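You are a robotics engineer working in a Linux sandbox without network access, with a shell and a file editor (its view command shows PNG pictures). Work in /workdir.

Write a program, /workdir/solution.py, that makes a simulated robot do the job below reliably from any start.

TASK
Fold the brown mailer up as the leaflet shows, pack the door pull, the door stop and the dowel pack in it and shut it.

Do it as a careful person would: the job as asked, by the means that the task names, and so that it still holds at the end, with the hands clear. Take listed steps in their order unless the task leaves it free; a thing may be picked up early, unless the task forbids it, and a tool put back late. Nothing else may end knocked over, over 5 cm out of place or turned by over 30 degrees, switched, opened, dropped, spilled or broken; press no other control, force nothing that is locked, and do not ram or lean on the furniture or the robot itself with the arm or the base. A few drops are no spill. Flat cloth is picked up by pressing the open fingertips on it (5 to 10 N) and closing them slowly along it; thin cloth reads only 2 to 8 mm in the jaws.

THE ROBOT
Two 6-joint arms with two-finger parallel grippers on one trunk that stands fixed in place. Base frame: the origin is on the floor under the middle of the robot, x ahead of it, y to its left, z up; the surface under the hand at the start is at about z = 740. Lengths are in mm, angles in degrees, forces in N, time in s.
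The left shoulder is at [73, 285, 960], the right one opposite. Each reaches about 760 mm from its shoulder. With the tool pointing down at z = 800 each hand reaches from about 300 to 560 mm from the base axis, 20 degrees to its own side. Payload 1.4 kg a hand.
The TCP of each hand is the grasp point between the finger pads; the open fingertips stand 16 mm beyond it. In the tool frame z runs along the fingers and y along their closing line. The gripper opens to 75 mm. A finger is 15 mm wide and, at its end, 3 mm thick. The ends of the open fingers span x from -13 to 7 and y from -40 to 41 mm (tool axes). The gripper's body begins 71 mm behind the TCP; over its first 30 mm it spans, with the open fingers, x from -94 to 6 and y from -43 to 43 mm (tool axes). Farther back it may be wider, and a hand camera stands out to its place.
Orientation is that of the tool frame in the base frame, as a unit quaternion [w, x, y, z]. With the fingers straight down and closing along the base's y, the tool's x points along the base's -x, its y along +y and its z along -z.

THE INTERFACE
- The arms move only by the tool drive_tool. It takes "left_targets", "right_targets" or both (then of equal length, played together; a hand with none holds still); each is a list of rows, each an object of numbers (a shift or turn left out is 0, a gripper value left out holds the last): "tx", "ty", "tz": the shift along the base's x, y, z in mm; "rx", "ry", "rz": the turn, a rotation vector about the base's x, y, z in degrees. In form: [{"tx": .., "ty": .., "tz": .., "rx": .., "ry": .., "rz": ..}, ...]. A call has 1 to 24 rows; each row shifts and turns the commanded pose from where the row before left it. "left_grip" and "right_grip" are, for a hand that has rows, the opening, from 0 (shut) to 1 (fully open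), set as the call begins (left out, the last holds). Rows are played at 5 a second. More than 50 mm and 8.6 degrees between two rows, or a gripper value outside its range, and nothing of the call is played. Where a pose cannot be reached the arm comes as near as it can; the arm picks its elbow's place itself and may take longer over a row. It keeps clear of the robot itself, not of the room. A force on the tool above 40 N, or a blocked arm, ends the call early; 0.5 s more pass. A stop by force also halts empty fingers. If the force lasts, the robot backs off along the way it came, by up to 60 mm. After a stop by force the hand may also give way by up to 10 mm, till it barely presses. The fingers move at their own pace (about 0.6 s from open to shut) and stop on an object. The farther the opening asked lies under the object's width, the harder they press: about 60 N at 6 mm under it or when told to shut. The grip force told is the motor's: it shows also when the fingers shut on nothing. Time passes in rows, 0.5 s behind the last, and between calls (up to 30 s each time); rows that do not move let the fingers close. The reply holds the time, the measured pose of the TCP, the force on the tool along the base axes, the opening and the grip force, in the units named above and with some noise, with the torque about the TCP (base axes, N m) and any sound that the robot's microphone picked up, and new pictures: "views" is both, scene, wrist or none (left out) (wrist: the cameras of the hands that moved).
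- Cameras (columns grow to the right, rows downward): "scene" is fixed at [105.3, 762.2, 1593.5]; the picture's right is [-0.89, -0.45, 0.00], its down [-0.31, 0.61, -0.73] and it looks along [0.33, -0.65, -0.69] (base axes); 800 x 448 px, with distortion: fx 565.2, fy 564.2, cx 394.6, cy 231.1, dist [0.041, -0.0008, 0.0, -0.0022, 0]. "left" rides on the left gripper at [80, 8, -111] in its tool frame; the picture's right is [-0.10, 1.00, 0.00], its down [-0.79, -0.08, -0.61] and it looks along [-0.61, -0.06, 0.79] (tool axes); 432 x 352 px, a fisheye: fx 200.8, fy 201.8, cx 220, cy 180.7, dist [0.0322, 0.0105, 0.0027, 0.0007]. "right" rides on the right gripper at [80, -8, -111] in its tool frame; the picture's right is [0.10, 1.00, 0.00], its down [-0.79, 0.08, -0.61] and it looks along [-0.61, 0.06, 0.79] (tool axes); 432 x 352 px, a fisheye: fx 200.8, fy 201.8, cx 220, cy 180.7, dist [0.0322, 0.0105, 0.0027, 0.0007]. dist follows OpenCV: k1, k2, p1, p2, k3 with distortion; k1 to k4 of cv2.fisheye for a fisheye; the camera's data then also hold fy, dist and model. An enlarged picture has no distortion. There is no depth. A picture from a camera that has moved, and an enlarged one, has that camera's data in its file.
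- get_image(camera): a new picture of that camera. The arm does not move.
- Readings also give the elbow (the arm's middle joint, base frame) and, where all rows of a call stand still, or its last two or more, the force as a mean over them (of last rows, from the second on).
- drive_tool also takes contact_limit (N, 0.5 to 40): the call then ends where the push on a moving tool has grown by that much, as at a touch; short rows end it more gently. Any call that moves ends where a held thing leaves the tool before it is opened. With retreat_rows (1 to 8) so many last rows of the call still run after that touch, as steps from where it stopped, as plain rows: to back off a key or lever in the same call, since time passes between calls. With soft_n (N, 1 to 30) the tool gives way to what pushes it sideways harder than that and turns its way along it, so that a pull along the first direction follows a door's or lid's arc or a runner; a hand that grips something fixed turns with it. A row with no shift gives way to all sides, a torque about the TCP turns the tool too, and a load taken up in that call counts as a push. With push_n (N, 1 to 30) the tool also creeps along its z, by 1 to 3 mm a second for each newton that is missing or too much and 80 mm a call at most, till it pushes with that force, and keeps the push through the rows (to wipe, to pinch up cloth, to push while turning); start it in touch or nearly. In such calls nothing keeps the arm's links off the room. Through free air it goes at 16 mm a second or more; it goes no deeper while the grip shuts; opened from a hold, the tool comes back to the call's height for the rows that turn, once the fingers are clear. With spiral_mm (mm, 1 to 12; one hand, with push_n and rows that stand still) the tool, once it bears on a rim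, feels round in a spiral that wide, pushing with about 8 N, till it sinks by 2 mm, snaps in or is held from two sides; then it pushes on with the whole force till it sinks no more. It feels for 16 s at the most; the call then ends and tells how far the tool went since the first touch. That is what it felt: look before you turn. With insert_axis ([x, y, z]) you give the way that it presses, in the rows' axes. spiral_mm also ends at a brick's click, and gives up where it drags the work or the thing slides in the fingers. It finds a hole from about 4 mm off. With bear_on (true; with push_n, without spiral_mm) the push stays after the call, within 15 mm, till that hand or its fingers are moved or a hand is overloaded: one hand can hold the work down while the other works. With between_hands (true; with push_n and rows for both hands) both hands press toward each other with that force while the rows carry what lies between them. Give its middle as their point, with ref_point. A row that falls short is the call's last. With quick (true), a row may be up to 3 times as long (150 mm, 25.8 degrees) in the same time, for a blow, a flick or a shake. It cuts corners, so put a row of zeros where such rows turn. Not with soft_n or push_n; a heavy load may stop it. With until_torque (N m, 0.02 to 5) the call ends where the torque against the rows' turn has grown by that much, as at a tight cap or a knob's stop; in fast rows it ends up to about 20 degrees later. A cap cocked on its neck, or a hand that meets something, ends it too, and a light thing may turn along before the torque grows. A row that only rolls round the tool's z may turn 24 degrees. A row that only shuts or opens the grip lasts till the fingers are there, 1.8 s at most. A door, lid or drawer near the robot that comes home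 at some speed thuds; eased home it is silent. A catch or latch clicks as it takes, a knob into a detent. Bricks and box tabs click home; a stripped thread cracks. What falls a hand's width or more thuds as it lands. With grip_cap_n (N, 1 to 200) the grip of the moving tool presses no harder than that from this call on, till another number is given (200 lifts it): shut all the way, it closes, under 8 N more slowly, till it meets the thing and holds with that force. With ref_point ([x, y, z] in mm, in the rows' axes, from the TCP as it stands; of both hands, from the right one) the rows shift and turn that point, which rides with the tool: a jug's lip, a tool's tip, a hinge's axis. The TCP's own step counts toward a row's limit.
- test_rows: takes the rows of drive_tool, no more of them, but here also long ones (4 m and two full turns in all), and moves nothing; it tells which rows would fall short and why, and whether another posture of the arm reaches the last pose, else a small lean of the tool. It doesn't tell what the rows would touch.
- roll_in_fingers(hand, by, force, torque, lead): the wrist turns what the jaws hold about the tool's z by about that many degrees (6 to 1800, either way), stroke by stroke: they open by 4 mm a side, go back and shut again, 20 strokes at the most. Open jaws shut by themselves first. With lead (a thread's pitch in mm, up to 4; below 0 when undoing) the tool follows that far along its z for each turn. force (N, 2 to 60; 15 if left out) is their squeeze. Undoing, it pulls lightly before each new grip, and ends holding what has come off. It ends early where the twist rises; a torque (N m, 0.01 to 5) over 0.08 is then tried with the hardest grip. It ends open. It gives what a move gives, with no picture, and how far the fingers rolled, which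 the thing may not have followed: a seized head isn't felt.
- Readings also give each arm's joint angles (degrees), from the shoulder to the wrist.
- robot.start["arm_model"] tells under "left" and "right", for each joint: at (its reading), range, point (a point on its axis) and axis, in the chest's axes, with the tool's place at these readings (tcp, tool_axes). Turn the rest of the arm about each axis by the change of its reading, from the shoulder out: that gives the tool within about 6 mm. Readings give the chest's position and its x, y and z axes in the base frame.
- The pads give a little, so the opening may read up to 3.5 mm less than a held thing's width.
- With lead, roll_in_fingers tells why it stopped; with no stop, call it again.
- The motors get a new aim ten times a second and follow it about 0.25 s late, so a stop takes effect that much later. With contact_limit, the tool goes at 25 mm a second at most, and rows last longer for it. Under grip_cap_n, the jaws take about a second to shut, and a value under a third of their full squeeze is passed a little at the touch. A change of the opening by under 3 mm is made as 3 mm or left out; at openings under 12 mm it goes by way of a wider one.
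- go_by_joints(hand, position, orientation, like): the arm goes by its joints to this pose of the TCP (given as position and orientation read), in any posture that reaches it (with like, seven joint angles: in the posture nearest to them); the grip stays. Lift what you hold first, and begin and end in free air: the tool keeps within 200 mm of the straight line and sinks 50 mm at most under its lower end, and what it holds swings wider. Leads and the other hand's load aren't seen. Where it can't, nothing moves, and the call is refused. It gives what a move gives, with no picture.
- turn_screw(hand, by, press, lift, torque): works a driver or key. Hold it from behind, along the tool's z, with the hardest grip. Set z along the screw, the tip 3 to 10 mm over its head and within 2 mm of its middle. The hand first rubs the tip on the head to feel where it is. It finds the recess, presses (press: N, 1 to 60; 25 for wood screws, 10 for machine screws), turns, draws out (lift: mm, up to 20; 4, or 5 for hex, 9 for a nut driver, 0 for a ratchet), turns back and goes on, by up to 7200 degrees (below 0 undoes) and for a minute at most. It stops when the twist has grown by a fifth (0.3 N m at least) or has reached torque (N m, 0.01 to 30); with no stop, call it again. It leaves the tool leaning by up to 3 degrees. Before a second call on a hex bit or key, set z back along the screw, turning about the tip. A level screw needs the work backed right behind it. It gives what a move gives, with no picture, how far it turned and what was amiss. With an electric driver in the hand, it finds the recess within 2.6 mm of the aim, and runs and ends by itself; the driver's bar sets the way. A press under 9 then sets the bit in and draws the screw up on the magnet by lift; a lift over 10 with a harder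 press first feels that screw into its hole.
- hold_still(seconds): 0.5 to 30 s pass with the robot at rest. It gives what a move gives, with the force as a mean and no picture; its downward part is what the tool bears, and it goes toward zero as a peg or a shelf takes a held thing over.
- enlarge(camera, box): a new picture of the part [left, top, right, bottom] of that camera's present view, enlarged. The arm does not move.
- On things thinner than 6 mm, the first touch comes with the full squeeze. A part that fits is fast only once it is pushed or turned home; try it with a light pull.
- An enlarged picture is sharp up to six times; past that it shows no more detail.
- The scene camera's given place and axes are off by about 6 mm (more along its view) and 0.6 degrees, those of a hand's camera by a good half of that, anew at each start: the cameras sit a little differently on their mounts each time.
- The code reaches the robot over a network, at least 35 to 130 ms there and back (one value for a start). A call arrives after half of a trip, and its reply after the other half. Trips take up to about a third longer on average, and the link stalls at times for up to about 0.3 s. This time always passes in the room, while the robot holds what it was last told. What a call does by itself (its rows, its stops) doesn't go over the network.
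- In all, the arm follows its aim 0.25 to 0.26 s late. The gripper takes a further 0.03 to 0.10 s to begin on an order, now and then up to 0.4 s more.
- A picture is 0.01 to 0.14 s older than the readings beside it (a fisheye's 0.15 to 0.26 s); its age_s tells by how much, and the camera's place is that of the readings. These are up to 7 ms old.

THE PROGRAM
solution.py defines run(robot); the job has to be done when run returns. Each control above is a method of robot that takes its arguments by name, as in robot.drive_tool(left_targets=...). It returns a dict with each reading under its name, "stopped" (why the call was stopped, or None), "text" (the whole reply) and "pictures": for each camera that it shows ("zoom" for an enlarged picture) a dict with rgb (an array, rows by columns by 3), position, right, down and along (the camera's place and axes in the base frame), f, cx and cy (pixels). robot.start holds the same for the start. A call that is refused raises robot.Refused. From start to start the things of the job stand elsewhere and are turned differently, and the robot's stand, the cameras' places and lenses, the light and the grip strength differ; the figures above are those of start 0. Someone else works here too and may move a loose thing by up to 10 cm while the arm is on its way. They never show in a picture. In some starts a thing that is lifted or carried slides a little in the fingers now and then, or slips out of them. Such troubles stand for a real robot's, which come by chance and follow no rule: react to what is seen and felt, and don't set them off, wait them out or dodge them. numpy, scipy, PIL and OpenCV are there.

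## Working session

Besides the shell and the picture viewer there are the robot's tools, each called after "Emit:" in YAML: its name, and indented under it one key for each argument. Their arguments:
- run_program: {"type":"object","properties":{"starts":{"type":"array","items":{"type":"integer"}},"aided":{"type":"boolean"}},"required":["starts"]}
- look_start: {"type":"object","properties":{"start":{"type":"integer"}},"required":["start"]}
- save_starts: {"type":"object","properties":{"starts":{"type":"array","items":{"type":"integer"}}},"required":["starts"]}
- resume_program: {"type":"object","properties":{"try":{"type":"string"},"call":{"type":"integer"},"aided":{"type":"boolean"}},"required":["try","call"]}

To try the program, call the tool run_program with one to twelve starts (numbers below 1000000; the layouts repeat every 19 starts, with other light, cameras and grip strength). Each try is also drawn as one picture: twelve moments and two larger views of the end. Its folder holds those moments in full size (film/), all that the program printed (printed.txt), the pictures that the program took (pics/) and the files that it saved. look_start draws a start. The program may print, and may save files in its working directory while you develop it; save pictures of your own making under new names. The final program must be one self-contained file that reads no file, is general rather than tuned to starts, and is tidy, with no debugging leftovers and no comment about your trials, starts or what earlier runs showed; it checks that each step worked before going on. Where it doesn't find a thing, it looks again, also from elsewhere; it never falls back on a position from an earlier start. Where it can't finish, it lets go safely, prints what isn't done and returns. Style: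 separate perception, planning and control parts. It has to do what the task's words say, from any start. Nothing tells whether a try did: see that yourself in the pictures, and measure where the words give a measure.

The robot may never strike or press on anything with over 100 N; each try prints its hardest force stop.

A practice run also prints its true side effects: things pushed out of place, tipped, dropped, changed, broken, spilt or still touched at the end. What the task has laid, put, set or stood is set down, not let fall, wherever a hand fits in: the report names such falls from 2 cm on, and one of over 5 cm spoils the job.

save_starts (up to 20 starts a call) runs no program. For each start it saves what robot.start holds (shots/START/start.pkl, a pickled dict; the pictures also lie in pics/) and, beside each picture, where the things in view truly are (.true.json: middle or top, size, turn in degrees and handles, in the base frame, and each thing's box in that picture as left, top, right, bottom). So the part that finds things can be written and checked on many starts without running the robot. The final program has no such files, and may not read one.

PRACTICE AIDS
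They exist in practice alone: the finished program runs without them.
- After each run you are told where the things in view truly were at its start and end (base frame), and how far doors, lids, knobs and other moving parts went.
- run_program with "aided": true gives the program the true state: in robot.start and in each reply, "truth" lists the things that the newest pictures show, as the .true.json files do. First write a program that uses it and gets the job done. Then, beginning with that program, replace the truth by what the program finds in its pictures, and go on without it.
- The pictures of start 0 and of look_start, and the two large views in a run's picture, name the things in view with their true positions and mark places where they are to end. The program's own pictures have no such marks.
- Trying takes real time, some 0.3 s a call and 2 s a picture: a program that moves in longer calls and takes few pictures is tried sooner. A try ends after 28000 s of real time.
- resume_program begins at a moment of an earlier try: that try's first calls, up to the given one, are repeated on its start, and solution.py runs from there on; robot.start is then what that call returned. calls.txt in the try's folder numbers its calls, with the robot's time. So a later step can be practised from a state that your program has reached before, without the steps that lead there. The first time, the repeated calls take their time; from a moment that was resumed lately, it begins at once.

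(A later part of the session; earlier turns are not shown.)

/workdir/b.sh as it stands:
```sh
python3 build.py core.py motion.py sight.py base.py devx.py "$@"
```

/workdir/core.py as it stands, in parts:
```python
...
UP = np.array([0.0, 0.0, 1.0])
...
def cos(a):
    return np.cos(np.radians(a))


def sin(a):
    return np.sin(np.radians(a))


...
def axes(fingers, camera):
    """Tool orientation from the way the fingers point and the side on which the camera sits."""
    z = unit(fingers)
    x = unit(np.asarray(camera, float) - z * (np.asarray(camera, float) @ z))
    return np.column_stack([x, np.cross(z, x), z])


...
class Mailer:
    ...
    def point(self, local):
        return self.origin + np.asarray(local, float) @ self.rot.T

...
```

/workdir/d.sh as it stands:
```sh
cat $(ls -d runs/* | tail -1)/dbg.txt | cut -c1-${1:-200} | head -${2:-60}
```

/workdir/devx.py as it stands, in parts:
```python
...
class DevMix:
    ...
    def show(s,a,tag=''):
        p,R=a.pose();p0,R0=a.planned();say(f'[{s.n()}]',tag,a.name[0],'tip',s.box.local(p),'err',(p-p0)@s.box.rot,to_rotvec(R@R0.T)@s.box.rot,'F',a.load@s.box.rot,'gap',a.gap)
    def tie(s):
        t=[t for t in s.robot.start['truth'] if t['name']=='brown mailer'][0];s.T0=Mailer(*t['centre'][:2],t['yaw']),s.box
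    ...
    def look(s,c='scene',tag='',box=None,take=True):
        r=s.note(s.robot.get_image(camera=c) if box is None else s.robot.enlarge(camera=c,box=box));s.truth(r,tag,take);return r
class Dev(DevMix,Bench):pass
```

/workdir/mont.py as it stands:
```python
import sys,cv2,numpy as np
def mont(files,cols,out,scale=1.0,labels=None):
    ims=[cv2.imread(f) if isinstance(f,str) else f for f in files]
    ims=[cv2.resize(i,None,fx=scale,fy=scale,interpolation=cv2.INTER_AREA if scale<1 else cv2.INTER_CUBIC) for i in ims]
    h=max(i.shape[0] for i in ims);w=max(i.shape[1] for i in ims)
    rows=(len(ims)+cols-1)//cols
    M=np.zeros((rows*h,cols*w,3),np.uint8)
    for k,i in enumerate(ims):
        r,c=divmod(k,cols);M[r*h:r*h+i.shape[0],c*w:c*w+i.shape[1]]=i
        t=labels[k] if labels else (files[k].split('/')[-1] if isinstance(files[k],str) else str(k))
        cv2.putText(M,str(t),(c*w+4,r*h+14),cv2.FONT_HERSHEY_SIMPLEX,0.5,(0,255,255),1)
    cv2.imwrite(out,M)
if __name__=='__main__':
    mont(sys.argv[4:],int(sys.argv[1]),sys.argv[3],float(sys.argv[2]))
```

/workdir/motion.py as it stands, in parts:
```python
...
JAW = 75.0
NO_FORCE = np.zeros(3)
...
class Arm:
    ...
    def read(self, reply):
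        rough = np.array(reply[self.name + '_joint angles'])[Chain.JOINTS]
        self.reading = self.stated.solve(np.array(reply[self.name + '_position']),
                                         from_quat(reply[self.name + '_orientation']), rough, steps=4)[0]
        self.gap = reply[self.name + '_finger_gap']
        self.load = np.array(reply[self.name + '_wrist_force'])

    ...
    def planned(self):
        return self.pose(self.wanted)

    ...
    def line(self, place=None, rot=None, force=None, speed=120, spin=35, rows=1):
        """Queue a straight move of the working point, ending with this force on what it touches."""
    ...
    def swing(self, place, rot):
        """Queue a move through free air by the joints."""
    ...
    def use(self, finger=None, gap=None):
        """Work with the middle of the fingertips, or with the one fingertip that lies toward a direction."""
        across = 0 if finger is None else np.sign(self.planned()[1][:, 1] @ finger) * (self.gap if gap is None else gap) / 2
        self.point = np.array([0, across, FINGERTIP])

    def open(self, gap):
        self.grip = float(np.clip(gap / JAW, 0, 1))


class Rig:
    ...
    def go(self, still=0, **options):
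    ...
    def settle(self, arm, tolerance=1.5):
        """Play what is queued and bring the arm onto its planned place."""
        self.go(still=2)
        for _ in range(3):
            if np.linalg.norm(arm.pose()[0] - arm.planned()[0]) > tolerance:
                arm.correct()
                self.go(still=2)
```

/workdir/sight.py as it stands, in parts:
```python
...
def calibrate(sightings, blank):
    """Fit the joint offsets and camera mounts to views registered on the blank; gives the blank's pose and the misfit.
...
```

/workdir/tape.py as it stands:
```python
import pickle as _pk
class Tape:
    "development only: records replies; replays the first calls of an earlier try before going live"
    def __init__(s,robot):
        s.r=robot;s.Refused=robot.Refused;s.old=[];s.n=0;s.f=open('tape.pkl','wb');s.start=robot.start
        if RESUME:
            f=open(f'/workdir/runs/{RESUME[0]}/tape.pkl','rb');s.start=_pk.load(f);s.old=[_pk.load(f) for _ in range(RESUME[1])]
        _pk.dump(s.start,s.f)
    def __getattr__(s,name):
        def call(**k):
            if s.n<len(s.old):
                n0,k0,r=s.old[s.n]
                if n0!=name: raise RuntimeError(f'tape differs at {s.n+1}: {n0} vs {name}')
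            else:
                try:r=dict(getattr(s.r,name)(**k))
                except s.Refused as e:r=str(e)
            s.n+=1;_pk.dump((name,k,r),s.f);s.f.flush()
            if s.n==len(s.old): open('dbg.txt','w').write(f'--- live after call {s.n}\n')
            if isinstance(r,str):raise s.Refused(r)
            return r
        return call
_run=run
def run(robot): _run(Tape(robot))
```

```bash
cd /workdir && cat sight.py && cat check.py && cat g1.py g2.py x3.py
```

```text
from motion import *


class View:
    """A picture with the camera that took it."""

    def __init__(self, picture, place=None, rot=None, hidden=None):
        self.picture = picture
        self.rgb = picture['rgb']
        self.place = np.array(picture['position'], float) if place is None else place
        self.rot = np.column_stack([picture[k] for k in ('right', 'down', 'along')]) if rot is None else rot
        self.hidden = np.zeros(self.rgb.shape[:2], bool) if hidden is None else hidden

    def moved(self, change):
        """The same picture as seen by a camera shifted and turned a little."""
        return View(self.picture, self.place + change[:3], from_rotvec(change[3:]) @ self.rot, self.hidden)

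    def project(self, points):
        """Pixels of points in the room; those that the lens cannot see land far outside the picture."""
        lens = self.picture
        x, y, z = np.moveaxis((points - self.place) @ self.rot, -1, 0)
        if lens.get('model') == 'fisheye':
            r = np.hypot(x, y) + 1e-9
            angle = np.arctan2(r, z)
            gain = angle * np.polyval([*lens['dist'][::-1], 1], angle ** 2) / r
            a, b, seen = x * gain, y * gain, angle < 1.4
        else:
            a, b = x / np.maximum(z, 1), y / np.maximum(z, 1)
            r2 = a * a + b * b
            k1, k2, p1, p2, k3 = lens.get('dist', np.zeros(5))
            gain = np.polyval([k3, k2, k1, 1], r2)
            a, b = (a * gain + 2 * p1 * a * b + p2 * (r2 + 2 * a * a),
                    b * gain + 2 * p2 * a * b + p1 * (r2 + 2 * b * b))
            seen = (z > 1) & (r2 < 1.5)
        pixels = np.stack([lens['cx'] + lens['f'] * a, lens['cy'] + lens.get('fy', lens['f']) * b], -1)
        return np.where(seen[..., None], pixels, -1000.0)

    def shows(self, pixels):
        """Which pixels lie in the picture and are not covered."""
        return map_coordinates((~self.hidden).astype(np.uint8), [pixels[..., 1], pixels[..., 0]], order=0) > 0

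    def sample(self, image, pixels):
        return map_coordinates(image, [pixels[..., 1], pixels[..., 0]], order=1)

    def yellowness(self):
        """High on card and pale wood, low on the table, the floor and the robot, in light and in shade."""
        r, g, b = np.log(gaussian_filter(self.rgb.astype(np.float32), (0.8, 0.8, 0)) + 12).transpose(2, 0, 1)
        return g - b - 0.25 * (r - g)


def gripper_solids(gap):
    """Point sets in the tool frame whose hulls hold the fingers and the gripper's body."""
    profile = [(0, -6, 2.5), (20, -20, 6), (40, -38, 13), (55, -58, 18), (68, -90, 22), (74, -94, 24)]
    solids = [[(x, s * y, FINGERTIP - h) for h, back, thick in (lower, upper)
               for x in np.linspace(back, 6.5, 5) for y in (gap / 2, gap / 2 + thick)]
              for s in (1, -1) for lower, upper in zip(profile, profile[1:])]
    wide = max(48, gap / 2 + 24)
    for half, ends in ((wide, (-57, -74)), (45, (-60, -100))):
        solids.append([(x, y, z) for x in (-94, -40, 6.5) for y in np.linspace(-half, half, 7) for z in ends])
    solids.append([(-44 + 32 * cos(a), 32 * sin(a), z) for a in range(0, 360, 30) for z in (-100, -150, -200)])
    return [np.array(solid, float) for solid in solids]


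class HandCamera:
    """The camera on one hand, with what has been learnt about its mount."""

    def __init__(self, arm, start):
        self.arm = arm
        view = View(start['pictures'][arm.name])
        tcp, rot = arm.stated.pose(arm.reading)
        self.nominal = (view.place - tcp) @ rot, rot.T @ view.rot
        self.mount = np.zeros(6)

    def pose(self, tcp, rot, mount):
        return tcp + rot @ (self.nominal[0] + mount[:3]), rot @ from_rotvec(mount[3:]) @ self.nominal[1]

    def view(self, picture):
        """The picture with the camera's true place; the joint readings follow from the place that it states."""
        arm, stated = self.arm, View(picture)
        rot = stated.rot @ self.nominal[1].T
        arm.reading = arm.stated.solve(stated.place - rot @ self.nominal[0], rot, arm.reading, steps=6)[0]
        tcp, rot = arm.chain.pose(arm.q)
        view = View(picture, *self.pose(tcp, rot, self.mount))
        hidden = np.zeros(view.hidden.shape, np.uint8)
        for solid in gripper_solids(self.arm.gap):
            pixels = view.project(tcp + solid @ rot.T)
            cv2.fillConvexPoly(hidden, cv2.convexHull(pixels[pixels[:, 0] > -999].astype(np.int32)), 1)
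        rows, columns = np.indices(hidden.shape)
        hidden[np.hypot(columns - picture['cx'], rows - picture['cy']) > 1.12 * picture['f']] = 1
        view.hidden = cv2.dilate(hidden, np.ones((13, 13), np.uint8)) > 0
        return view


def table_grid(x_range, y_range, step, height=TABLE):
    x, y = np.meshgrid(np.arange(*x_range, step), np.arange(*y_range, step), indexing='ij')
    return np.stack([x, y, np.full(x.shape, height)], -1).astype(float)


def flat_outline():
    """Points round the rim of the flat blank, with their outward normals."""
    points, normals = [], []
    for panel in PANELS.values():
        for a, b in zip(panel['outline'], np.roll(panel['outline'], -1, 0)):
            count = round(np.linalg.norm(b - a) / 6)
            for f in (np.arange(count) + 0.5) / max(count, 1):
                point, normal = a + f * (b - a), unit([b[1] - a[1], a[0] - b[0]])
                beyond = point + np.outer([1, 5], normal)
                if not any(inside(other['outline'], beyond).any() for other in PANELS.values()):
                    points.append([*point, CARD])
                    normals.append([*normal, 0])
    return np.array(points), np.array(normals)


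FLAT_OUTLINE = flat_outline()


def search_blank(view, near=None):
    """Rough pose of the flat blank: the best match of its outline to the card colour on the table."""
    step, half = 8, 46
    grid = table_grid((200 - half * step, 620 + half * step), (-350 - half * step, 350 + half * step), step)
    pixels = view.project(grid)
    seen, colour = view.shows(pixels), view.sample(view.yellowness(), pixels)
    low, high = np.percentile(colour[seen], [40, 96])
    card = (np.clip(2 * (colour - (low + high) / 2) / (high - low + 1e-3), -0.7, 0.7) * seen).astype(np.float32)
    best = None
    for yaw in range(-180, 180, 5) if near is None else near.yaw + np.arange(-16, 17, 4):
        shape = np.zeros((2 * half + 1, 2 * half + 1), np.uint8)
        for panel in PANELS.values():
            corners = panel['outline'] @ turn(UP, yaw)[:2, :2].T / step + half
            cv2.fillPoly(shape, [np.round(corners[:, ::-1]).astype(np.int32)], 1)
        template = 1.5 * shape - 0.5 * cv2.dilate(shape, np.ones((9, 9), np.uint8))
        score = cv2.matchTemplate(card, template.astype(np.float32), cv2.TM_CCORR)
        if near is not None:
            score[np.linalg.norm(grid[half:-half, half:-half] - near.origin, axis=-1) > 130] = -1e9
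        i, j = np.unravel_index(score.argmax(), score.shape)
        if best is None or score[i, j] > best[0]:
            best = score[i, j], Mailer(*grid[i + half, j + half, :2], yaw)
    return best[1]


def register(view, blank, reaches=(22, 14, 8, 5, 3, 3)):
    """Correct a view's camera pose by the rim of the flat blank; also gives how many rim points fit."""
    image = gaussian_filter(view.rgb.astype(np.float32) @ np.float32([0.3, 0.9, -0.6]), 0.7)
    points, outward = blank.point(FLAT_OUTLINE[0]), FLAT_OUTLINE[1] @ blank.rot.T
    fitting = 0
    for reach in reaches:
        pixels = view.project(points)
        along = view.project(points + np.cross(UP, outward)) - pixels
        normal = along[:, ::-1] * [1, -1] / (np.linalg.norm(along, axis=1)[:, None] + 1e-9)
        normal *= np.sign(((view.project(points + outward) - pixels) * normal).sum(1))[:, None]
        offsets = np.arange(-reach - 1.5, reach + 1.6, 0.5)
        across = pixels[:, None] + offsets[:, None] * normal[:, None]
        profile, seen = view.sample(image, across), view.shows(across)
        found, strength = peaks((profile[:, :-2] - profile[:, 2:]) * seen[:, :-2] * seen[:, 2:])
        good = (strength > 4) & view.shows(pixels)
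        if good.sum() < 40:
            return view, 0
        target = pixels + (offsets[1] + 0.5 * found)[:, None] * normal
        for _ in range(4):
            def misfit(change):
                return ((view.moved(change).project(points[good]) - target[good]) * normal[good]).sum(1)
            change, residual = robust_step(misfit, np.array([20, 20, 20, 6, 6, 6.0]))
            view = view.moved(change)
        fitting = int((np.abs(residual) < 0.8).sum())
    return view, fitting


def sight_blank(view, blank):
    """The view with its camera placed where it must be if the flat blank lies at this pose."""
    rough = search_blank(view, blank)
    view = View(view.picture, blank.point(rough.local(view.place)), blank.rot @ rough.rot.T @ view.rot, view.hidden)
    return register(view, blank)


def peaks(curves):
    """Place, to a fraction of a step, and height of the top of each row."""
    rows, top = np.arange(len(curves)), curves[:, 1:-1].argmax(1) + 1
    a, b, c = curves[rows, top - 1], curves[rows, top], curves[rows, top + 1]
    return top + np.clip(0.5 * (a - c) / np.minimum(a - 2 * b + c, -1e-6), -1, 1), b


def robust_step(misfit, spread):
    """One Gauss-Newton step that gives little weight to outliers; spread is how far each unknown may go."""
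    residual = misfit(np.zeros(len(spread)))
    jac = np.stack([(misfit(0.01 * e) - residual) / 0.01 for e in np.eye(len(spread))], 1)
    scale = max(0.4, 1.5 * np.median(np.abs(residual)))
    weight = 1 / (1 + (residual / scale) ** 2) ** 2 / scale ** 2
    normal = jac.T @ (weight[:, None] * jac) + np.diag(1 / spread ** 2)
    return -np.linalg.solve(normal, jac.T @ (weight * residual)), residual


def calibrate(sightings, blank):
    """Fit the joint offsets and camera mounts to views registered on the blank; gives the blank's pose and the misfit.

    A sighting is (hand camera, joint readings, registered view)."""
    cameras = list(dict.fromkeys(camera for camera, _, _ in sightings))
    prior = np.r_[0.01, 0.01, 0.01, np.tile(np.r_[[0.25] * 6, [1.4] * 3, [0.25] * 3, [1.4] * 3], len(cameras))]

    def unpack(x):
        return Mailer(blank.x + x[0], blank.y + x[1], blank.yaw + x[2]), dict(zip(cameras, x[3:].reshape(-1, 15)))

    def misfit(x):
        moved, unknowns = unpack(x)
        chains = {camera: camera.arm.stated.corrected(unknowns[camera]) for camera in cameras}
        errors = []
        for camera, q, view in sightings:
            place, rot = camera.pose(*chains[camera].pose(q), unknowns[camera][9:])
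            errors += [moved.local(place) - blank.local(view.place),
                       4 * to_rotvec(moved.rot.T @ rot @ view.rot.T @ blank.rot)]
        return np.r_[np.concatenate(errors), prior * x]

    rough = least_squares(misfit, np.zeros(len(prior)), max_nfev=5)
    fit = least_squares(misfit, rough.x, loss='soft_l1', f_scale=2.5, max_nfev=8)
    moved, unknowns = unpack(fit.x)
    for camera in cameras:
        camera.arm.chain, camera.mount = camera.arm.stated.corrected(unknowns[camera]), unknowns[camera][9:]
    return moved, np.sqrt(np.mean(fit.fun[:6 * len(sightings)] ** 2))
"dev only: clearance checker and renderer"
from core import *
import pickle
np.set_printoptions(precision=1,suppress=True,linewidth=200)
_m=pickle.load(open('/workdir/shots/17/start.pkl','rb'))['arm_model']
CH={h:Chain(_m[h]) for h in _m}
def xmin(h): return np.interp(h,[0,20,40,55,68,72],[-6,-20,-38,-58,-90,-94])
def thick(h): return np.interp(h,[0,25,65,72],[2.5,7,22,22])
def hand_points(gap):
    P={}
    for s,nm in((1,'f+'),(-1,'f-')):
        pts=[]
        for h in np.r_[0:73:4]:
            for x in np.linspace(xmin(h),6.5,max(2,int((6.5-xmin(h))/8)+1)):
                for y in(gap/2,gap/2+thick(h)):pts.append((x,s*y,16-h,0))
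        pts=np.array(pts);P['tip'+nm[1]]=pts[pts[:,2]>3];P[nm]=pts[pts[:,2]<=3]
    w=max(41,gap/2+22)
    P['plate']=np.array([(x,y,16-h,0) for x in np.linspace(-94,6,11) for y in np.linspace(-w,w,11) for h in(72,80,88)]+[(x,y,16-h,0) for x in np.linspace(-94,6,11) for y in np.linspace(-43,43,9) for h in(100,112)])
    P['motor']=np.array([(-44,0,16-h,30) for h in range(115,185,12)])
    P['cam']=np.array([(90,0,-122,22),(80,0,-111,16)]+[(x,0,-128+(x-90)*.0,8) for x in range(-10,80,10)])
    return P
_hp={}
def robot_points(h,q,gap):
    p,R,pts,ax=CH[h].links(q);g=round(gap)
    if g not in _hp:_hp[g]=hand_points(g)
    P={k:np.c_[v[:,:3]@R.T+p,v[:,3]] for k,v in _hp[g].items()}
    cap=lambda a,b,r:np.c_[np.linspace(a,b,max(2,int(np.linalg.norm(b-a)/15))),np.full(max(2,int(np.linalg.norm(b-a)/15)),r)]
    P['upper']=cap(pts[1],pts[2],40);P['fore']=cap(pts[2],pts[3],36);P['J4']=np.r_[cap(pts[3]-ax[3]*12,pts[3]+ax[3]*12,38),cap(pts[3],pts[4],26)]
    P['J5']=cap(pts[4],pts[4]-ax[4]*28,35)
    return P
def poly_dist(poly,X):
    a=poly;b=np.roll(poly,-1,0);d=b-a
    t=np.clip(((X[:,None]-a)*d).sum(-1)/(d*d).sum(-1),0,1)
    D=np.linalg.norm(X[:,None]-(a+t[...,None]*d),axis=-1).min(1)
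    return np.where(inside(poly,X),0,D)
def panel_clear(P,fr,name):
    R,t=fr[name];L=(P[:,:3]-t)@R;d2=poly_dist(PANELS[name]['outline'],L[:,:2])
    d=(np.hypot(d2,L[:,2])-P[:,3]).min()-1.5
    ins=d2==0
    if ins.any() and L[ins,2].min()<0<L[ins,2].max() and d<5: d=min(d,-min(-L[ins,2].min(),L[ins,2].max()))
    return d
def clearances(state,box,limit=15):
    "state {hand:(q,gap)}"
    out={};PP={h:robot_points(h,*s) for h,s in state.items()};fr=box.frames() if box else {}
    for h,P in PP.items():
        for k,X in P.items():
            out[h[0],k,'table']=(X[:,2]-X[:,3]).min()-TABLE
            if k!='upper': out[h[0],k,'shelf']=(np.hypot(np.maximum(X[:,0]-162,0),np.maximum(X[:,2]-852,0))-X[:,3]).min()
            if k in('upper',):continue
            for n in fr:
                R,t=fr[n];c=R@np.r_[PANELS[n]['outline'].mean(0),0]+t
                if np.linalg.norm(X[:,:3]-c,axis=1).min()<190: out[h[0],k,n]=panel_clear(X,fr,n)
    if len(PP)==2:
        for k,A in PP['left'].items():
            for k2,B in PP['right'].items():
                A2=A[::max(1,len(A)//40)];B2=B[::max(1,len(B)//40)]
                out['LR',k,k2]=(np.linalg.norm(A2[:,None,:3]-B2[None,:,:3],axis=-1)-A2[:,None,3]-B2[None,:,3]).min()-25
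    return {k:v for k,v in out.items() if v<limit}
def ik(h,p,R,tip=(0,0,16),q=None):
    c=CH[h];tcp=p-R@np.array(tip,float)
    if q is None:
        best=None
        for roll in(0,-80,80):
            q0=np.array([heading(tcp-c.points[0]),50,60,40,90,roll]);r=c.solve(tcp,R,q0)
            if best is None or r[1]<best[1]:best=r
            if best[1]<.1:break
        return best
    return c.solve(tcp,R,q)
def margin(h,q):
    r=CH[h].range;m=np.minimum(q-r[:,0],r[:,1]-q);m[2]=min(m[2],165-q[2]);return m.min(),int(m.argmin())+1
def render(state,box,az=200,el=35,scale=.8,size=(440,360),c=(400,0,830)):
    f=-np.array([cos(el)*cos(az),cos(el)*sin(az),sin(el)]);r=unit(np.cross(f,UP));d=np.cross(f,r)
    im=np.full((size[1],size[0],3),245,np.uint8);pr=lambda X:(np.c_[(X-c)@r,(X-c)@d]*scale+np.array(size)/2)
    zb=np.full(im.shape[:2],1e9);Y,Xg=np.mgrid[:size[1],:size[0]]
    for x in range(200,801,100):cv2.line(im,*[tuple(a) for a in pr(np.array([[x,-500,740],[x,500,740.]])).astype(int)],(215,215,215))
    for y in range(-500,501,100):cv2.line(im,*[tuple(a) for a in pr(np.array([[200,y,740],[800,y,740.]])).astype(int)],(215,215,215))
    for n,(R,t) in (box.frames() if box else {}).items():
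        X=np.c_[PANELS[n]['outline'],np.zeros(len(PANELS[n]['outline']))]@R.T+t;m=np.zeros(im.shape[:2],np.uint8);uv=pr(X).round().astype(np.int32)
        cv2.fillPoly(m,[uv],1);cv2.polylines(m,[uv],True,2);nn=R[:,2]
        if abs(nn@f)<.02:continue
        z=((t-c)@nn-((Xg-size[0]/2)*(r@nn)+(Y-size[1]/2)*(d@nn))/scale)/(f@nn);k=(m>0)&(z<zb);zb[k]=z[k]
        im[k]=np.array([120,180,225])*(.6+.4*abs(nn@unit([.3,.5,1])));im[k&(m==2)]=(30,50,80)
    for h,s in state.items():
        for k,P in robot_points(h,*s).items():
            col=np.array({'cam':(0,160,0),'J5':(0,0,200),'plate':(90,90,90)}.get(k,(200,80,0) if k[0] in'ft' and k!='fore' else (150,150,150)))
            for (u,v),z,rad in zip(pr(P[:,:3]),(P[:,:3]-c)@f,P[:,3]):
                rr=max(rad,2.5)*scale;a,b,e,g=max(0,int(v-rr)),max(0,int(v+rr+1)),max(0,int(u-rr)),max(0,int(u+rr+1))
                dd=rr*rr-(Xg[a:b,e:g]-u)**2-(Y[a:b,e:g]-v)**2;zz=z-np.sqrt(np.maximum(dd,0))/scale;m=(dd>0)&(zz<zb[a:b,e:g])
                zb[a:b,e:g][m]=zz[m];im[a:b,e:g][m]=(col*(.5+.5*np.sqrt(dd[m]/rr/rr))[:,None])
    return im
def evaluate(h,frames,other=None,limit=8,show=None,quiet=False,skip=lambda k:False):
    "frames: list of (p,R,tip,gap,box); returns worst things"
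    q=None;worst={};mm=(999,0,0);miss=0;ims=[];qs=[]
    for i,(p,R,tip,gap,box) in enumerate(frames):
        q,e=ik(h,p,R,tip,q);miss=max(miss,e);qs.append(q);mm=min(mm,(*margin(h,q),i));st={h:(q,gap),**(other or {})}
        for k,v in clearances(st,box,limit).items():
            if not k[1].startswith('tip') and not skip(k) and v<worst.get(k,(99,))[0]:worst[k]=(v,i)
        if show and i in show: ims+=[render(st,box,az,el) for az,el in((0,89),(-60,25))]
    if not quiet:
        print(f'miss {miss:.1f} margin {mm[0]:.0f} J{mm[1]}@{mm[2]}',' | '.join(f"{'/'.join(k)} {v:.0f}@{i}" for k,(v,i) in sorted(worst.items(),key=lambda x:x[1])[:7]))
    if ims:
        from mont import mont
        mont(ims[::2]+ims[1::2],len(ims)//2,'/workdir/tmp/m.png')
    return miss,mm[0],min([v for v,i in worst.values()]+[limit]),qs
from check import *
def pinch(box,hinge,out,along,tilts,skew,folds):
    "hinge point local, out = outward dir, along = side of camera"
    fr=[];out=np.array(out,float);along=np.array(along,float)
    for a in tilts:
        n=UP*cos(a)-out*sin(a);R=box.rot@axes(-n*cos(skew)-along*sin(skew),along)
        sg=-np.sign(R[:,1]@(box.rot@out));fr.append((box.point(hinge),R,(0,sg*36,16),72,box.folded({k:max(a,0)*.97 for k in folds})))
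    return fr
sk=lambda k:k[1] in('f+','f-') and k[2]!='table' and False
for name,b in(('A400',Mailer(400,-60,-90)),('A460',Mailer(460,-60,-90)),('D400',Mailer(400,-20,-125)),('D450',Mailer(450,-60,-125))):
    for skew in(-20,0,20,35):
      for al in (1,-1):
        print(name,'back',skew,al,end=' ');evaluate('right',pinch(b,(116,64,3),(0,1,0),(al,0,0),range(-5,66,10),skew*al,['back']),skip=lambda k:k[1][0]=='f' and k[1]!='fore')
from check import *
import sys
def onback(th,u,r,off=0,lid=0):
    "point on the outer face of back wall / lid"
    d=np.array([0,cos(th),sin(th)]);n=np.array([0,sin(th),-cos(th)])
    if r<=73:return np.array([u,64,1.5])+d*r+n*off
    d2=np.array([0,cos(th+lid),sin(th+lid)]);n2=np.array([0,sin(th+lid),-cos(th+lid)])
    return np.array([u,64,1.5])+d*73+d2*(r-73)+n2*off
def interp(keys,a):
    "keys: [(angle,fingers,camera)]"
    from scipy.spatial.transform import Slerp
    return Slerp([k[0] for k in keys],Rotation.from_matrix([axes(k[1],k[2]) for k in keys]))(np.clip(a,keys[0][0],keys[-1][0])).as_matrix()
if __name__=='__main__':
 for b in(Mailer(400,-20,-125,{'front':27}),Mailer(450,-60,-125,{'front':27}),Mailer(370,-20,-125,{'front':27})):
  for tilt in(0,20):
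    hq,e=ik('left',b.point((-225,-20,3)),b.rot@axes((0,sin(tilt),-cos(tilt)),(0,-1,0)));print('holder',hq,e)
  keys=[(29,(-.9,-.35,-.25),(0,0,1)),(70,(-.75,-.5,-.4),(0,-.7,1)),(110,(-.35,-.55,-.75),(0,-1,0)),(160,(-.2,-.1,-1),(0,-1,0))]
  fr=[(b.point(onback(a,60,np.interp(a,[80,125],[205,55]),np.interp(a,[29,70],[16,6]))),b.rot@interp(keys,a),(0,0,16),0,b.folded({'back':a})) for a in range(29,166,12)]
  evaluate('right',fr,{'left':(hq,60)},show=[0,4,7,11] if b.x==400 else None)
import pickle
def run(robot):
    H=Dev(robot);rng=np.random.default_rng(int(robot.start['left_position'][1]*10)%1000);log=[]
    H.rest(*H.arms);t=[t for t in robot.start['truth'] if t['name']=='brown mailer'][0];b=Mailer(*t['centre'][:2],t['yaw'])
    for arm in H.arms:
        cam=H.cameras[arm];P=[];target=0.6*b.point([0,50,0])+0.4*np.array([400,90*arm.side,TABLE])
        while len(P)<20:
            az=heading(target-arm.chain.points[0]);rot=from_rotvec([*rng.uniform(-45,45,2),0])@leaning(az,8,rng.uniform(-105,105))
            place=target+[*rng.uniform(-70,70,2),0]-rot@unit([-.35,0,1])*rng.uniform(240,380)-rot@(cam.nominal[0]-arm.point)
            if not(290<place[0]<520 and -100<place[1]*arm.side<330 and place[2]>TABLE+90):continue
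            q,m=arm.posture(place,rot)
            if m<.5 and np.abs(q[:,None]-arm.chain.range).min()>5 and arm.chain.links(q)[2][3:,0].min()>220:P.append((q[5],place,rot))
        for _,p,r in sorted(P,key=lambda x:x[0]):
            arm.swing(p,r);H.go(still=4);pic=robot.get_image(camera=arm.name)['pictures'][arm.name];v=cam.view(pic);v2,f=sight_blank(v,b)
            log.append(dict(h=arm.name,q=arm.q,aim=arm.aim,wanted=arm.wanted,sense=arm.sense,P=v2.place,R=v2.rot,n=f,nom=cam.nominal))
        H.rest(arm)
    pickle.dump(log,open('cal.pkl','wb'))
```

Emit:
look_start:
  start: 13

```text
t: 0.0
left_position: [266.4, 48.2, 953.5]
left_orientation: [-0.001, 0.005, 1.0, -0.007]
left_wrist_force: [0.4, 1.1, -1.0]
left_wrist_torque: [0.0, -0.04, 0.01]
left_finger_gap: 75.0
left_gripper_force: 0.0
left_joint angles: [44.9, 18.0, 0.0, 89.6, 71.9, 89.3, 44.3]
left_elbow: [131.9, 227.8, 1211.0]
right_position: [285.8, -171.1, 994.1]
right_orientation: [-0.002, -0.001, 1.0, 0.005]
right_wrist_force: [-0.6, -0.3, 0.3]
right_wrist_torque: [0.01, -0.02, 0.0]
right_finger_gap: 75.0
right_gripper_force: 0.0
right_joint angles: [25.2, 5.8, 0.0, 95.3, 78.7, 89.4, 25.1]
right_elbow: [102.0, -280.0, 1222.9]
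chest position: [-0.0, -0.2, 959.8]
chest axes: [[1.0, -0.0004, 0.0], [0.0004, 1.0, 0.0], [0.0, 0.0, 1.0]]
pictures: runs/030_start13/pics/000_scene.png, runs/030_start13/pics/000_right.png, runs/030_start13/pics/000_left.png
```

```bash
cd /workdir && ls . tmp runs && cat e11.py x1.py && cat build.py
```

```text
.:
a1.py
a2.py
a3.py
a4.py
a5.py
a6.py
b.sh
base.py
build.py
check.py
core.py
ctl.py
d.sh
dev.py
devx.py
dry.py
e1.py
e10.py
e11.py
e2.py
e3.py
e4.py
e5.py
e6.py
e7.py
e8.py
e9.py
g1.py
g2.py
geo.py
kin.py
model.py
mont.py
motion.py
pics
runs
s17.py
shots
sight.py
solution.py
start0
t1.py
t2.py
tape.py
tmp
tp.py
v1.py
vis.py
x1.py
x2.py
x3.py

runs:
002_start2
003_start7
004_start15
005_start17
005_start7
006_start2
007_start7
008_start7
009_start7
010_start17
011_start17
012_start17
013_start17
014_start17
015_start17
016_start17
017_start17
018_start17
019_start17
020_start17
021_start17
022_start17
023_start17
024_start17
025_start17
026_start17
027_start13
028_start13
029_start13
029_start17
029_start4
030_start13

tmp:
a.png
b.png
cal17.pkl
cal7.pkl
dbg.txt
flat.png
log.pkl
m.png
state_under.pkl
def run(robot):
    H,L,R=setup(robot)
    def Rt(a):
        t=np.radians(a);return frame(Rm@[np.sin(t),0,-np.cos(t)],Rm@[0,-1,0])
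    sg=-np.sign(Rt(0)[:,1]@Rm[:,0]);R.use([0,sg*37.5,16])
    U=188;V=0
    H.play(right=R.line(M(U,V,60),Rt(-5)),left=L.line([200,420,950],tool(40,0,0)),grip={'right':1})
    H.play(right=R.line(M(U,V,12),v=60)+R.line(M(U,V,3),v=20)+R.line(F=[0,0,-22],n=4),still=1);H.show('right')
    H.play(right=R.line(n=6),grip={'right':.86},opt=dict(grip_cap_n=14),still=1);H.show('right')
    R.use([0,sg*R.gap/2,16]);R.plan=(M(U,V,3),)+R.plan[1:]
    for a in(30,60):
        H.play(right=R.line(R=Rt(a),w=20));H.show('right');H.look('right')
    H.play(right=R.line(n=2),grip={'right':1},still=1);H.look('right')
    H.note(robot.hold_still(seconds=10));H.look('right')
    H.play(right=R.line(F=[0,0,0],n=3)+R.line(M(U,V,60)),still=1);H.look('right');H.look('scene')
    def G(a,r):
        t=np.radians(a);d=Rm@[np.cos(t),0,np.sin(t)];return M(190,-20,1.5)+d*r,frame(-d+.35*Rm[:,1],Rm@[0,-1,0])
    R.use([0,0,16])
    H.play(right=R.line(M(230,V,110),Rt(0))+R.line(M(285,-20,70),G(30,0)[1])+R.line(*G(30,95)),grip={'right':.4},opt=dict(grip_cap_n=200))
    H.play(right=R.line(*G(30,25),v=50),still=1);H.show('right');H.look('right')
    H.play(right=R.line(n=4),grip={'right':0});H.show('right');H.look('right')
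    a0=30
    for top in(60,90,120,150):
        tr=[]
        for a in range(a0,top+1,5):
            p,Rg=G(a,25);tr+=R.line(p,Rg,F=Rg[:,2]*3+[0,0,-2])
        a0=top;H.play(right=tr,still=1);H.show('right',top);H.look('right')
    H.play(right=R.line(F=[0,0,0],n=2),grip={'right':.3},still=2);H.look('right')
    tr=[]
    for a in range(150,80,-10):tr+=R.line(*G(a,40))
    H.play(right=tr+R.line(*G(80,110)),still=2);H.look('right');H.look('scene')
def run(robot):
    H=Dev(robot);L,R=H.arms
    H.calibrate();H.tie();H.look('scene',take=False)
    H.drag(R,(0,0,3),Mailer(400,-20,-125),40)
    H.find_flat(R);H.truth(H.reply,take=False)
import sys,re
out='';res=None
for f in sys.argv[1:]:
    if ':' in f: res=(f.split(':')[0],int(f.split(':')[1]));continue
    t=open(f).read()
    out+=re.sub(r'^from \w+ import \*\n','',t,flags=re.M)+'\n'
open('solution.py','w').write(out+f'RESUME={res}\n'+open('tape.py').read())
```

View /workdir/runs/030_start13/pics/000_scene.png

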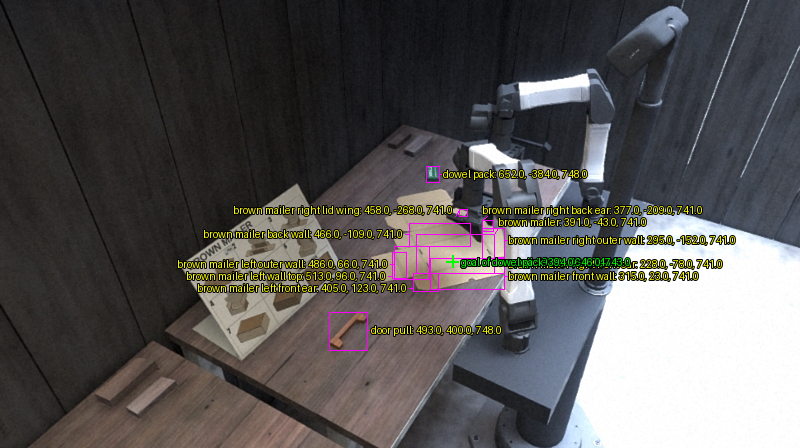

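```bash
cd /workdir && ls runs/002_start2/pics runs/003_start7/pics pics | head -60; python3 -c "
import json
for t in json.load(open('shots/13/pics/000_scene.true.json')): print(t)
" | cut -c1-420 | head -30
```

```text
pics:

runs/002_start2/pics:
000_left.json
000_left.png
000_right.json
000_right.png
000_scene.json
000_scene.png
001_zoom.json
001_zoom.png
002_zoom.json
002_zoom.png
003_zoom.json
003_zoom.png
004_zoom.json
004_zoom.png
005_zoom.json
005_zoom.png
006_zoom.json
006_zoom.png
007_zoom.json
007_zoom.png

runs/003_start7/pics:
000_left.json
000_left.png
000_right.json
000_right.png
000_scene.json
000_scene.png
007_scene.json
007_scene.png
008_right.json
008_right.png
009_zoom.json
009_zoom.png
010_right.json
010_right.png
011_zoom.json
011_zoom.png
012_right.json
012_right.png
014_zoom.json
014_zoom.png
015_right.json
015_right.png
016_zoom.json
016_zoom.png
017_right.json
017_right.png
018_zoom.json
018_zoom.png
019_right.json
019_right.png
021_zoom.json
021_zoom.png
022_right.json
022_right.png
023_zoom.json
time_s
things
```

```bash
cd /workdir && cat > steps.py <<'EOF'
from base import *
from scipy.spatial.transform import Slerp
U, V = np.array([1.0, 0, 0]), np.array([0, 1.0, 0])


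def blend(keys, at):
    """Tool axes between keys of (parameter, fingers, camera)."""
    rotations = Rotation.from_matrix([axes(fingers, camera) for _, fingers, camera in keys])
    return Slerp([key[0] for key in keys], rotations)(np.clip(at, keys[0][0], keys[-1][0])).as_matrix()


class Folder(Bench):
    def pinch(self, arm, spot, outward, camera, peak, skew=0):
        box = self.box

        def hand(a):
            return box.rot @ axes((outward * sin(a) - UP * cos(a)) * cos(skew) - camera * sin(skew), camera)
        place = box.point(spot)
        arm.use()
        arm.open(JAW)
        arm.swing(place + box.rot @ outward * JAW / 2 + 70 * UP, hand(-5))
        self.go()
        arm.use(-box.rot @ outward, JAW)
        arm.line(place + 12 * UP, speed=70)
        self.settle(arm)
        self.show(arm, 'over')
        arm.line(place, speed=20)
        arm.line(force=-22 * UP, rows=4)
        self.go(still=1)
        self.show(arm, 'pressed')
        arm.open(0.86 * JAW)
        self.go(still=5, grip_cap_n=14)
        self.show(arm, 'closed')
        arm.use(-box.rot @ outward)
        arm.line(place, hand(peak), spin=20)
        self.go(still=1)
        self.show(arm, 'tilted')
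        self.look(arm.name)
        arm.open(JAW)
        self.go(still=2)
        arm.line(force=NO_FORCE, rows=3)
        arm.line(place + 110 * UP - box.rot @ outward * 30)
        self.go(still=1)

    def hold(self, arm, spot, rot, gap=60, force=22):
        place = self.box.point(spot)
        arm.use()
        arm.open(gap)
        arm.swing(place + 70 * UP, self.box.rot @ rot)
        arm.line(place + 12 * UP, speed=70)
        arm.line(place, speed=20)
        arm.line(force=-force * UP, rows=4)
        self.go()

    def let_go(self, arm, height=130):
        arm.line(force=NO_FORCE, rows=3)
        arm.line(arm.planned()[0] + height * UP)
        self.go()
EOF
cat >> devx.py <<'EOF'
EOF
sed -i 's/^class Dev(DevMix,Bench):pass/class Dev(DevMix,Folder):pass/' devx.py
echo 'python3 build.py core.py motion.py sight.py base.py steps.py devx.py "$@"' > b.sh
cat > x4.py <<'EOF'
def run(robot):
    H=Dev(robot);L,R=H.arms
    H.calibrate();H.tie();H.look('scene',take=False)
    H.pinch(R,np.array([50,-64,3]),-V,U,60);H.look('right')
    R.use();R.swing(H.box.point((116,60,140)),H.box.rot@axes(-UP,U));H.go()
    H.pinch(R,np.array([118,62.5,3]),V,U,60);H.look('right');H.look('scene')
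EOF
sh b.sh x4.py
```

```text
(no output)
```

Emit:
run_program:
  starts: [13]
  aided: true

```text
start 13: the program crashed; ended at 117 s after 55 calls; force stops 0; side effects: fittings is still touched; picture: runs/031_start13/film.png
truly, at the start (base frame, mm): brown mailer middle [391.0, -43.0, 741.0], turned -131.0 degrees; door pull middle [493.0, 400.0, 748.0], turned -93.0 degrees; brown mailer inside top [394.0, -46.0, 743.0], turned -131.0 degrees; door stop middle [296.0, -409.0, 748.0], turned -58.0 degrees; dowel pack middle [652.0, -384.0, 748.0], turned -60.0 degrees; brown mailer front wall middle [315.0, 23.0, 741.0], turned to 0.0 degrees (shut 90.0, open 0.0); brown mailer right front ear middle [228.0, -78.0, 741.0], turned to -0.0 degrees (shut 90.0, open 0.0); brown mailer right wall top middle [268.0, -182.0, 741.0], turned to 0.0 degrees (shut 90.0, open 0.0); brown mailer right outer wall middle [295.0, -152.0, 741.0], turned to 0.0 degrees (shut 90.0, open 0.0); brown mailer right inner wall middle [242.0, -211.0, 741.0], turned to 0.0 degrees (shut 90.0, open 0.0); brown mailer left front ear middle [405.0, 123.0, 741.0], turned to -0.0 degrees (shut 90.0, open 0.0); brown mailer right back ear middle [377.0, -209.0, 741.0], turned to 0.0 degrees (shut 90.0, open 0.0); brown mailer left outer wall middle [486.0, 66.0, 741.0], turned to 0.0 degrees (shut 90.0, open 0.0); brown mailer back wall middle [466.0, -109.0, 741.0], turned to -0.0 degrees (shut 90.0, open 0.0); brown mailer right lid wing middle [458.0, -268.0, 741.0], turned to 0.0 degrees (shut 90.0, open 0.0); brown mailer left wall top middle [513.0, 96.0, 741.0], turned to 0.0 degrees (shut 90.0, open 0.0)
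truly, at the end (base frame, mm): brown mailer middle [390.0, -42.0, 742.0], turned -131.0 degrees; door pull middle [493.0, 400.0, 748.0], turned -93.0 degrees; brown mailer inside top [393.0, -45.0, 743.0], turned -131.0 degrees; door stop middle [296.0, -409.0, 748.0], turned -58.0 degrees; dowel pack middle [652.0, -384.0, 748.0], turned -60.0 degrees; brown mailer front wall middle [318.0, 21.0, 759.0], turned to 28.0 degrees (shut 90.0, open 0.0); brown mailer right front ear middle [230.0, -80.0, 758.0], turned to 0.0 degrees (shut 90.0, open 0.0); brown mailer right outer wall middle [294.0, -151.0, 742.0], turned to 0.0 degrees (shut 90.0, open 0.0); brown mailer right wall top middle [267.0, -181.0, 742.0], turned to -0.0 degrees (shut 90.0, open 0.0); brown mailer back wall middle [465.0, -109.0, 742.0], turned to -0.0 degrees (shut 90.0, open 0.0); brown mailer left front ear middle [407.0, 121.0, 758.0], turned to 0.0 degrees (shut 90.0, open 0.0); brown mailer right inner wall middle [241.0, -210.0, 742.0], turned to -0.0 degrees (shut 90.0, open 0.0); brown mailer right back ear middle [375.0, -208.0, 742.0], turned to 0.0 degrees (shut 90.0, open 0.0); brown mailer left outer wall middle [486.0, 66.0, 742.0], turned to 0.0 degrees (shut 90.0, open 0.0); brown mailer left wall top middle [512.0, 96.0, 742.0], turned to -0.0 degrees (shut 90.0, open 0.0); brown mailer left back ear middle [553.0, -8.0, 742.0], turned to 0.0 degrees (shut 90.0, open 0.0)
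truly, parts that move: brown mailer front wall turns from 90 (shut) to 0 (open) degrees: 0 at the start, 0 to 61.6 on the way, 28 at the end; brown mailer right front ear turns from 90 (shut) to 0 (open) degrees: -0 at the start, -0 to -0 on the way, 0 at the end; brown mailer right wall top turns from 90 (shut) to 0 (open) degrees: 0 at the start, 0 to 0 on the way, -0 at the end; brown mailer right outer wall turns from 90 (shut) to 0 (open) degrees: 0 at the start, 0 to 0 on the way, 0 at the end; brown mailer right inner wall turns from 90 (shut) to 0 (open) degrees: 0 at the start, 0 to 0 on the way, -0 at the end; brown mailer left front ear turns from 90 (shut) to 0 (open) degrees: -0 at the start, -0 to -0 on the way, 0 at the end; brown mailer right back ear turns from 90 (shut) to 0 (open) degrees: 0 at the start, 0 to 0 on the way, 0 at the end; brown mailer left outer wall turns from 90 (shut) to 0 (open) degrees: 0 at the start, 0 to 0 on the way, 0 at the end
Traceback (most recent call last):
  File "solution.py", line 802, in run
    def run(robot): _run(Tape(robot))
                    ~~~~^^^^^^^^^^^^^
  File "solution.py", line 775, in run
    H.pinch(R,np.array([50,-64,3]),-V,U,60);H.look('right')
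    ~~~~~~~^^^^^^^^^^^^^^^^^^^^^^^^^^^^^^^^
  File "solution.py", line 726, in pinch
    arm.line(place + 110 * UP - box.rot @ outward * 30)
    ~~~~~~~~^^^^^^^^^^^^^^^^^^^^^^^^^^^^^^^^^^^^^^^^^^^
  File "solution.py", line 288, in line
    raise Setback(f'the {self.name} arm cannot reach there')
<run_path>.Setback: the right arm cannot reach there
```

```bash
cd /workdir && sh d.sh 260
```

```text
calibrated 20 1.1 [ 390.   -44.  -131.5] [-0.4  0.   0.5 -0.5 -0.9  2.7 -4.  -1.5  1.9  0.1 -0.1  0. ] [-0.8  0.2  1.7 -1.1 -0.6  3.7  0.9 -1.3 -2.7 -0.1 -0.1  0.2]
[46]  TRUTH 390 -44 z741 yaw -131.5 tilt 0 
[50] over r tip [ 50.3 -64.4  14.5] err [ 0.3 -0.4 -0.5] [-0.1 -0.3  0.1] F [ 0.   0.7 -1.8] gap 75.0
[51] pressed r tip [ 52.1 -69.2  -0.9] err [ 2.  -5.2 -3.9] [-3.4 -0.5  0. ] F [ 0.2  2.5 24.7] gap 74.6
[52] closed r tip [ 52.1 -69.4  -1. ] err [ 2.1 -5.4 -4. ] [-3.4 -0.5  0. ] F [-0.5  1.4 26.1] gap 71.4
[53] tilted r tip [ 52.5 -65.4  -2.8] err [ 2.4 -1.4 -5.8] [ 0.9 -0.7  1.3] F [ 1.9 -3.5 22.5] gap 69.0
[54]  TRUTH 389 -43 z742 yaw -131.5 tilt 0 front=62
   IK miss right 7.6 [326.9 -54.9 831. ] [ 25.7  56.3  67.2  88.   37.8 -42.5]
   IK miss right 15.2 [331.4 -58.9 853. ] [ 25.   52.4  68.8  88.   37.9 -40.9]
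```

```bash
cd /workdir && python3 - <<'EOF'
s=open('steps.py').read()
s=s.replace("""        arm.line(place + 110 * UP - box.rot @ outward * 30)
""","""        arm.line(place + 30 * UP)
        arm.line(place + 110 * UP, hand(10), spin=45)
""")
open('steps.py','w').write(s)
EOF
sh b.sh x4.py 031_start13:55; tail -12 runs/031_start13/calls.txt | cut -c1-150
```

```text
44 87.7 s get_image
45 92.1 s drive_tool
46 93.2 s get_image
47 97.8 s drive_tool
48 99.8 s drive_tool
49 101.0 s drive_tool
50 102.2 s drive_tool
51 104.4 s drive_tool
52 111.0 s drive_tool
53 115.2 s drive_tool
54 115.3 s get_image
55 116.5 s drive_tool
```

Emit:
resume_program:
  try: "031_start13"
  call: 55
  aided: true

```text
start 13: the program ran to its end; ended at 143 s after 14 calls; force stops 0; side effects: none; picture: runs/032_start13/film.png
truly, at the start (base frame, mm): brown mailer middle [391.0, -43.0, 741.0], turned -131.0 degrees; door pull middle [493.0, 400.0, 748.0], turned -93.0 degrees; brown mailer inside top [394.0, -46.0, 743.0], turned -131.0 degrees; door stop middle [296.0, -409.0, 748.0], turned -58.0 degrees; dowel pack middle [652.0, -384.0, 748.0], turned -60.0 degrees; brown mailer front wall middle [315.0, 23.0, 741.0], turned to 0.0 degrees (shut 90.0, open 0.0); brown mailer right front ear middle [228.0, -78.0, 741.0], turned to -0.0 degrees (shut 90.0, open 0.0); brown mailer right wall top middle [268.0, -182.0, 741.0], turned to 0.0 degrees (shut 90.0, open 0.0); brown mailer right outer wall middle [295.0, -152.0, 741.0], turned to 0.0 degrees (shut 90.0, open 0.0); brown mailer right inner wall middle [242.0, -211.0, 741.0], turned to 0.0 degrees (shut 90.0, open 0.0); brown mailer left front ear middle [405.0, 123.0, 741.0], turned to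 -0.0 degrees (shut 90.0, open 0.0); brown mailer right back ear middle [377.0, -209.0, 741.0], turned to 0.0 degrees (shut 90.0, open 0.0); brown mailer left outer wall middle [486.0, 66.0, 741.0], turned to 0.0 degrees (shut 90.0, open 0.0); brown mailer back wall middle [466.0, -109.0, 741.0], turned to -0.0 degrees (shut 90.0, open 0.0); brown mailer right lid wing middle [458.0, -268.0, 741.0], turned to 0.0 degrees (shut 90.0, open 0.0); brown mailer left wall top middle [513.0, 96.0, 741.0], turned to 0.0 degrees (shut 90.0, open 0.0)
truly, at the end (base frame, mm): brown mailer middle [390.0, -42.0, 741.0], turned -131.0 degrees; door pull middle [493.0, 400.0, 748.0], turned -93.0 degrees; brown mailer inside top [393.0, -44.0, 743.0], turned -131.0 degrees; door stop middle [296.0, -409.0, 748.0], turned -58.0 degrees; dowel pack middle [652.0, -384.0, 748.0], turned -60.0 degrees; brown mailer right back ear middle [375.0, -208.0, 742.0], turned to 0.0 degrees (shut 90.0, open 0.0); brown mailer right outer wall middle [294.0, -150.0, 742.0], turned to 0.0 degrees (shut 90.0, open 0.0); brown mailer right lid wing middle [457.0, -267.0, 742.0], turned to 0.0 degrees (shut 90.0, open 0.0); brown mailer right wall top middle [267.0, -180.0, 742.0], turned to 0.0 degrees (shut 90.0, open 0.0); brown mailer back wall middle [465.0, -108.0, 741.0], turned to -0.0 degrees (shut 90.0, open 0.0); brown mailer right inner wall middle [241.0, -210.0, 742.0], turned to 0.0 degrees (shut 90.0, open 0.0); brown mailer lid middle [539.0, -174.0, 741.0], turned to 0.0 degrees (shut 90.0, open 0.0); brown mailer right front ear middle [230.0, -79.0, 758.0], turned to 0.0 degrees (shut 90.0, open 0.0); brown mailer front wall middle [318.0, 22.0, 759.0], turned to 28.0 degrees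 (shut 90.0, open 0.0); brown mailer tuck flap middle [611.0, -237.0, 742.0], turned to -0.0 degrees (shut 90.0, open 0.0); brown mailer left back ear middle [553.0, -7.0, 742.0], turned to 0.0 degrees (shut 90.0, open 0.0)
truly, parts that move: brown mailer front wall turns from 90 (shut) to 0 (open) degrees: 0 at the start, 0 to 61.6 on the way, 28 at the end; brown mailer right front ear turns from 90 (shut) to 0 (open) degrees: -0 at the start, -0 to -0 on the way, 0 at the end; brown mailer right wall top turns from 90 (shut) to 0 (open) degrees: 0 at the start, 0 to 0 on the way, 0 at the end; brown mailer right outer wall turns from 90 (shut) to 0 (open) degrees: 0 at the start, 0 to 0 on the way, 0 at the end; brown mailer right inner wall turns from 90 (shut) to 0 (open) degrees: 0 at the start, 0 to 0 on the way, 0 at the end; brown mailer left front ear turns from 90 (shut) to 0 (open) degrees: -0 at the start, -0 to -0 on the way, 0 at the end; brown mailer right back ear turns from 90 (shut) to 0 (open) degrees: 0 at the start, 0 to 0 on the way, 0 at the end; brown mailer left outer wall turns from 90 (shut) to 0 (open) degrees: 0 at the start, 0 to 0 on the way, 0 at the end
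```

```bash
cd /workdir && sh d.sh 260
```

```text
--- live after call 55
[57]  TRUTH 389 -43 z742 yaw -131.5 tilt 0 front=28
[61] over r tip [119.   62.   14.9] err [ 1.  -0.5 -0.1] [-0.1 -0.1  0.1] F [ 2.7 -1.7  0. ] gap 75.0
[62] pressed r tip [122.1  61.8  -0.3] err [ 4.1 -0.6 -3.3] [ 1.6 -1.2  0.5] F [ 0.6 -6.7 23.8] gap 74.2
[63] closed r tip [122.1  66.2  -1.7] err [ 4.1  3.7 -4.7] [ 2.7 -1.3  0.6] F [ 1.2 -5.  24.2] gap 65.0
[64] tilted r tip [121.1  66.5  -0.8] err [ 3.1  4.  -3.8] [ 0.  -1.  -0.5] F [ 2.5  4.7 21.7] gap 63.0
[65]  TRUTH 389 -45 z742 yaw -131.5 tilt 0 front=28
[68]  TRUTH 389 -43 z741 yaw -131.5 tilt 0 front=28
[69]  TRUTH 389 -43 z741 yaw -131.5 tilt 0 front=28
```

```bash
cd /workdir && ls runs/032_start13/pics runs/032_start13/film; python3 mont.py 2 2 tmp/m.png runs/032_start13/pics/0{65,68}_right.png 2>&1 | tail -1
```

```text
runs/032_start13/film:
00_0s.png
01_17s.png
02_34s.png
03_40s.png
04_55s.png
05_68s.png
06_82s.png
07_93s.png
08_111s.png
09_122s.png
10_138s.png
11_143s.png

runs/032_start13/pics:
074_right.json
074_right.png
084_right.json
084_right.png
087_right.json
087_right.png
088_scene.json
088_scene.png
```

```bash
cd /workdir && cat > v.sh <<'EOF'
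# montage of the last N pictures of the newest run: sh v.sh N cols scale
d=$(ls -d runs/* | tail -1); python3 mont.py ${2:-2} ${3:-1.5} tmp/m.png $(ls $d/pics/*.png | tail -${1:-2})
EOF
sh v.sh 4 2 1.5
```

```text
(no output)
```

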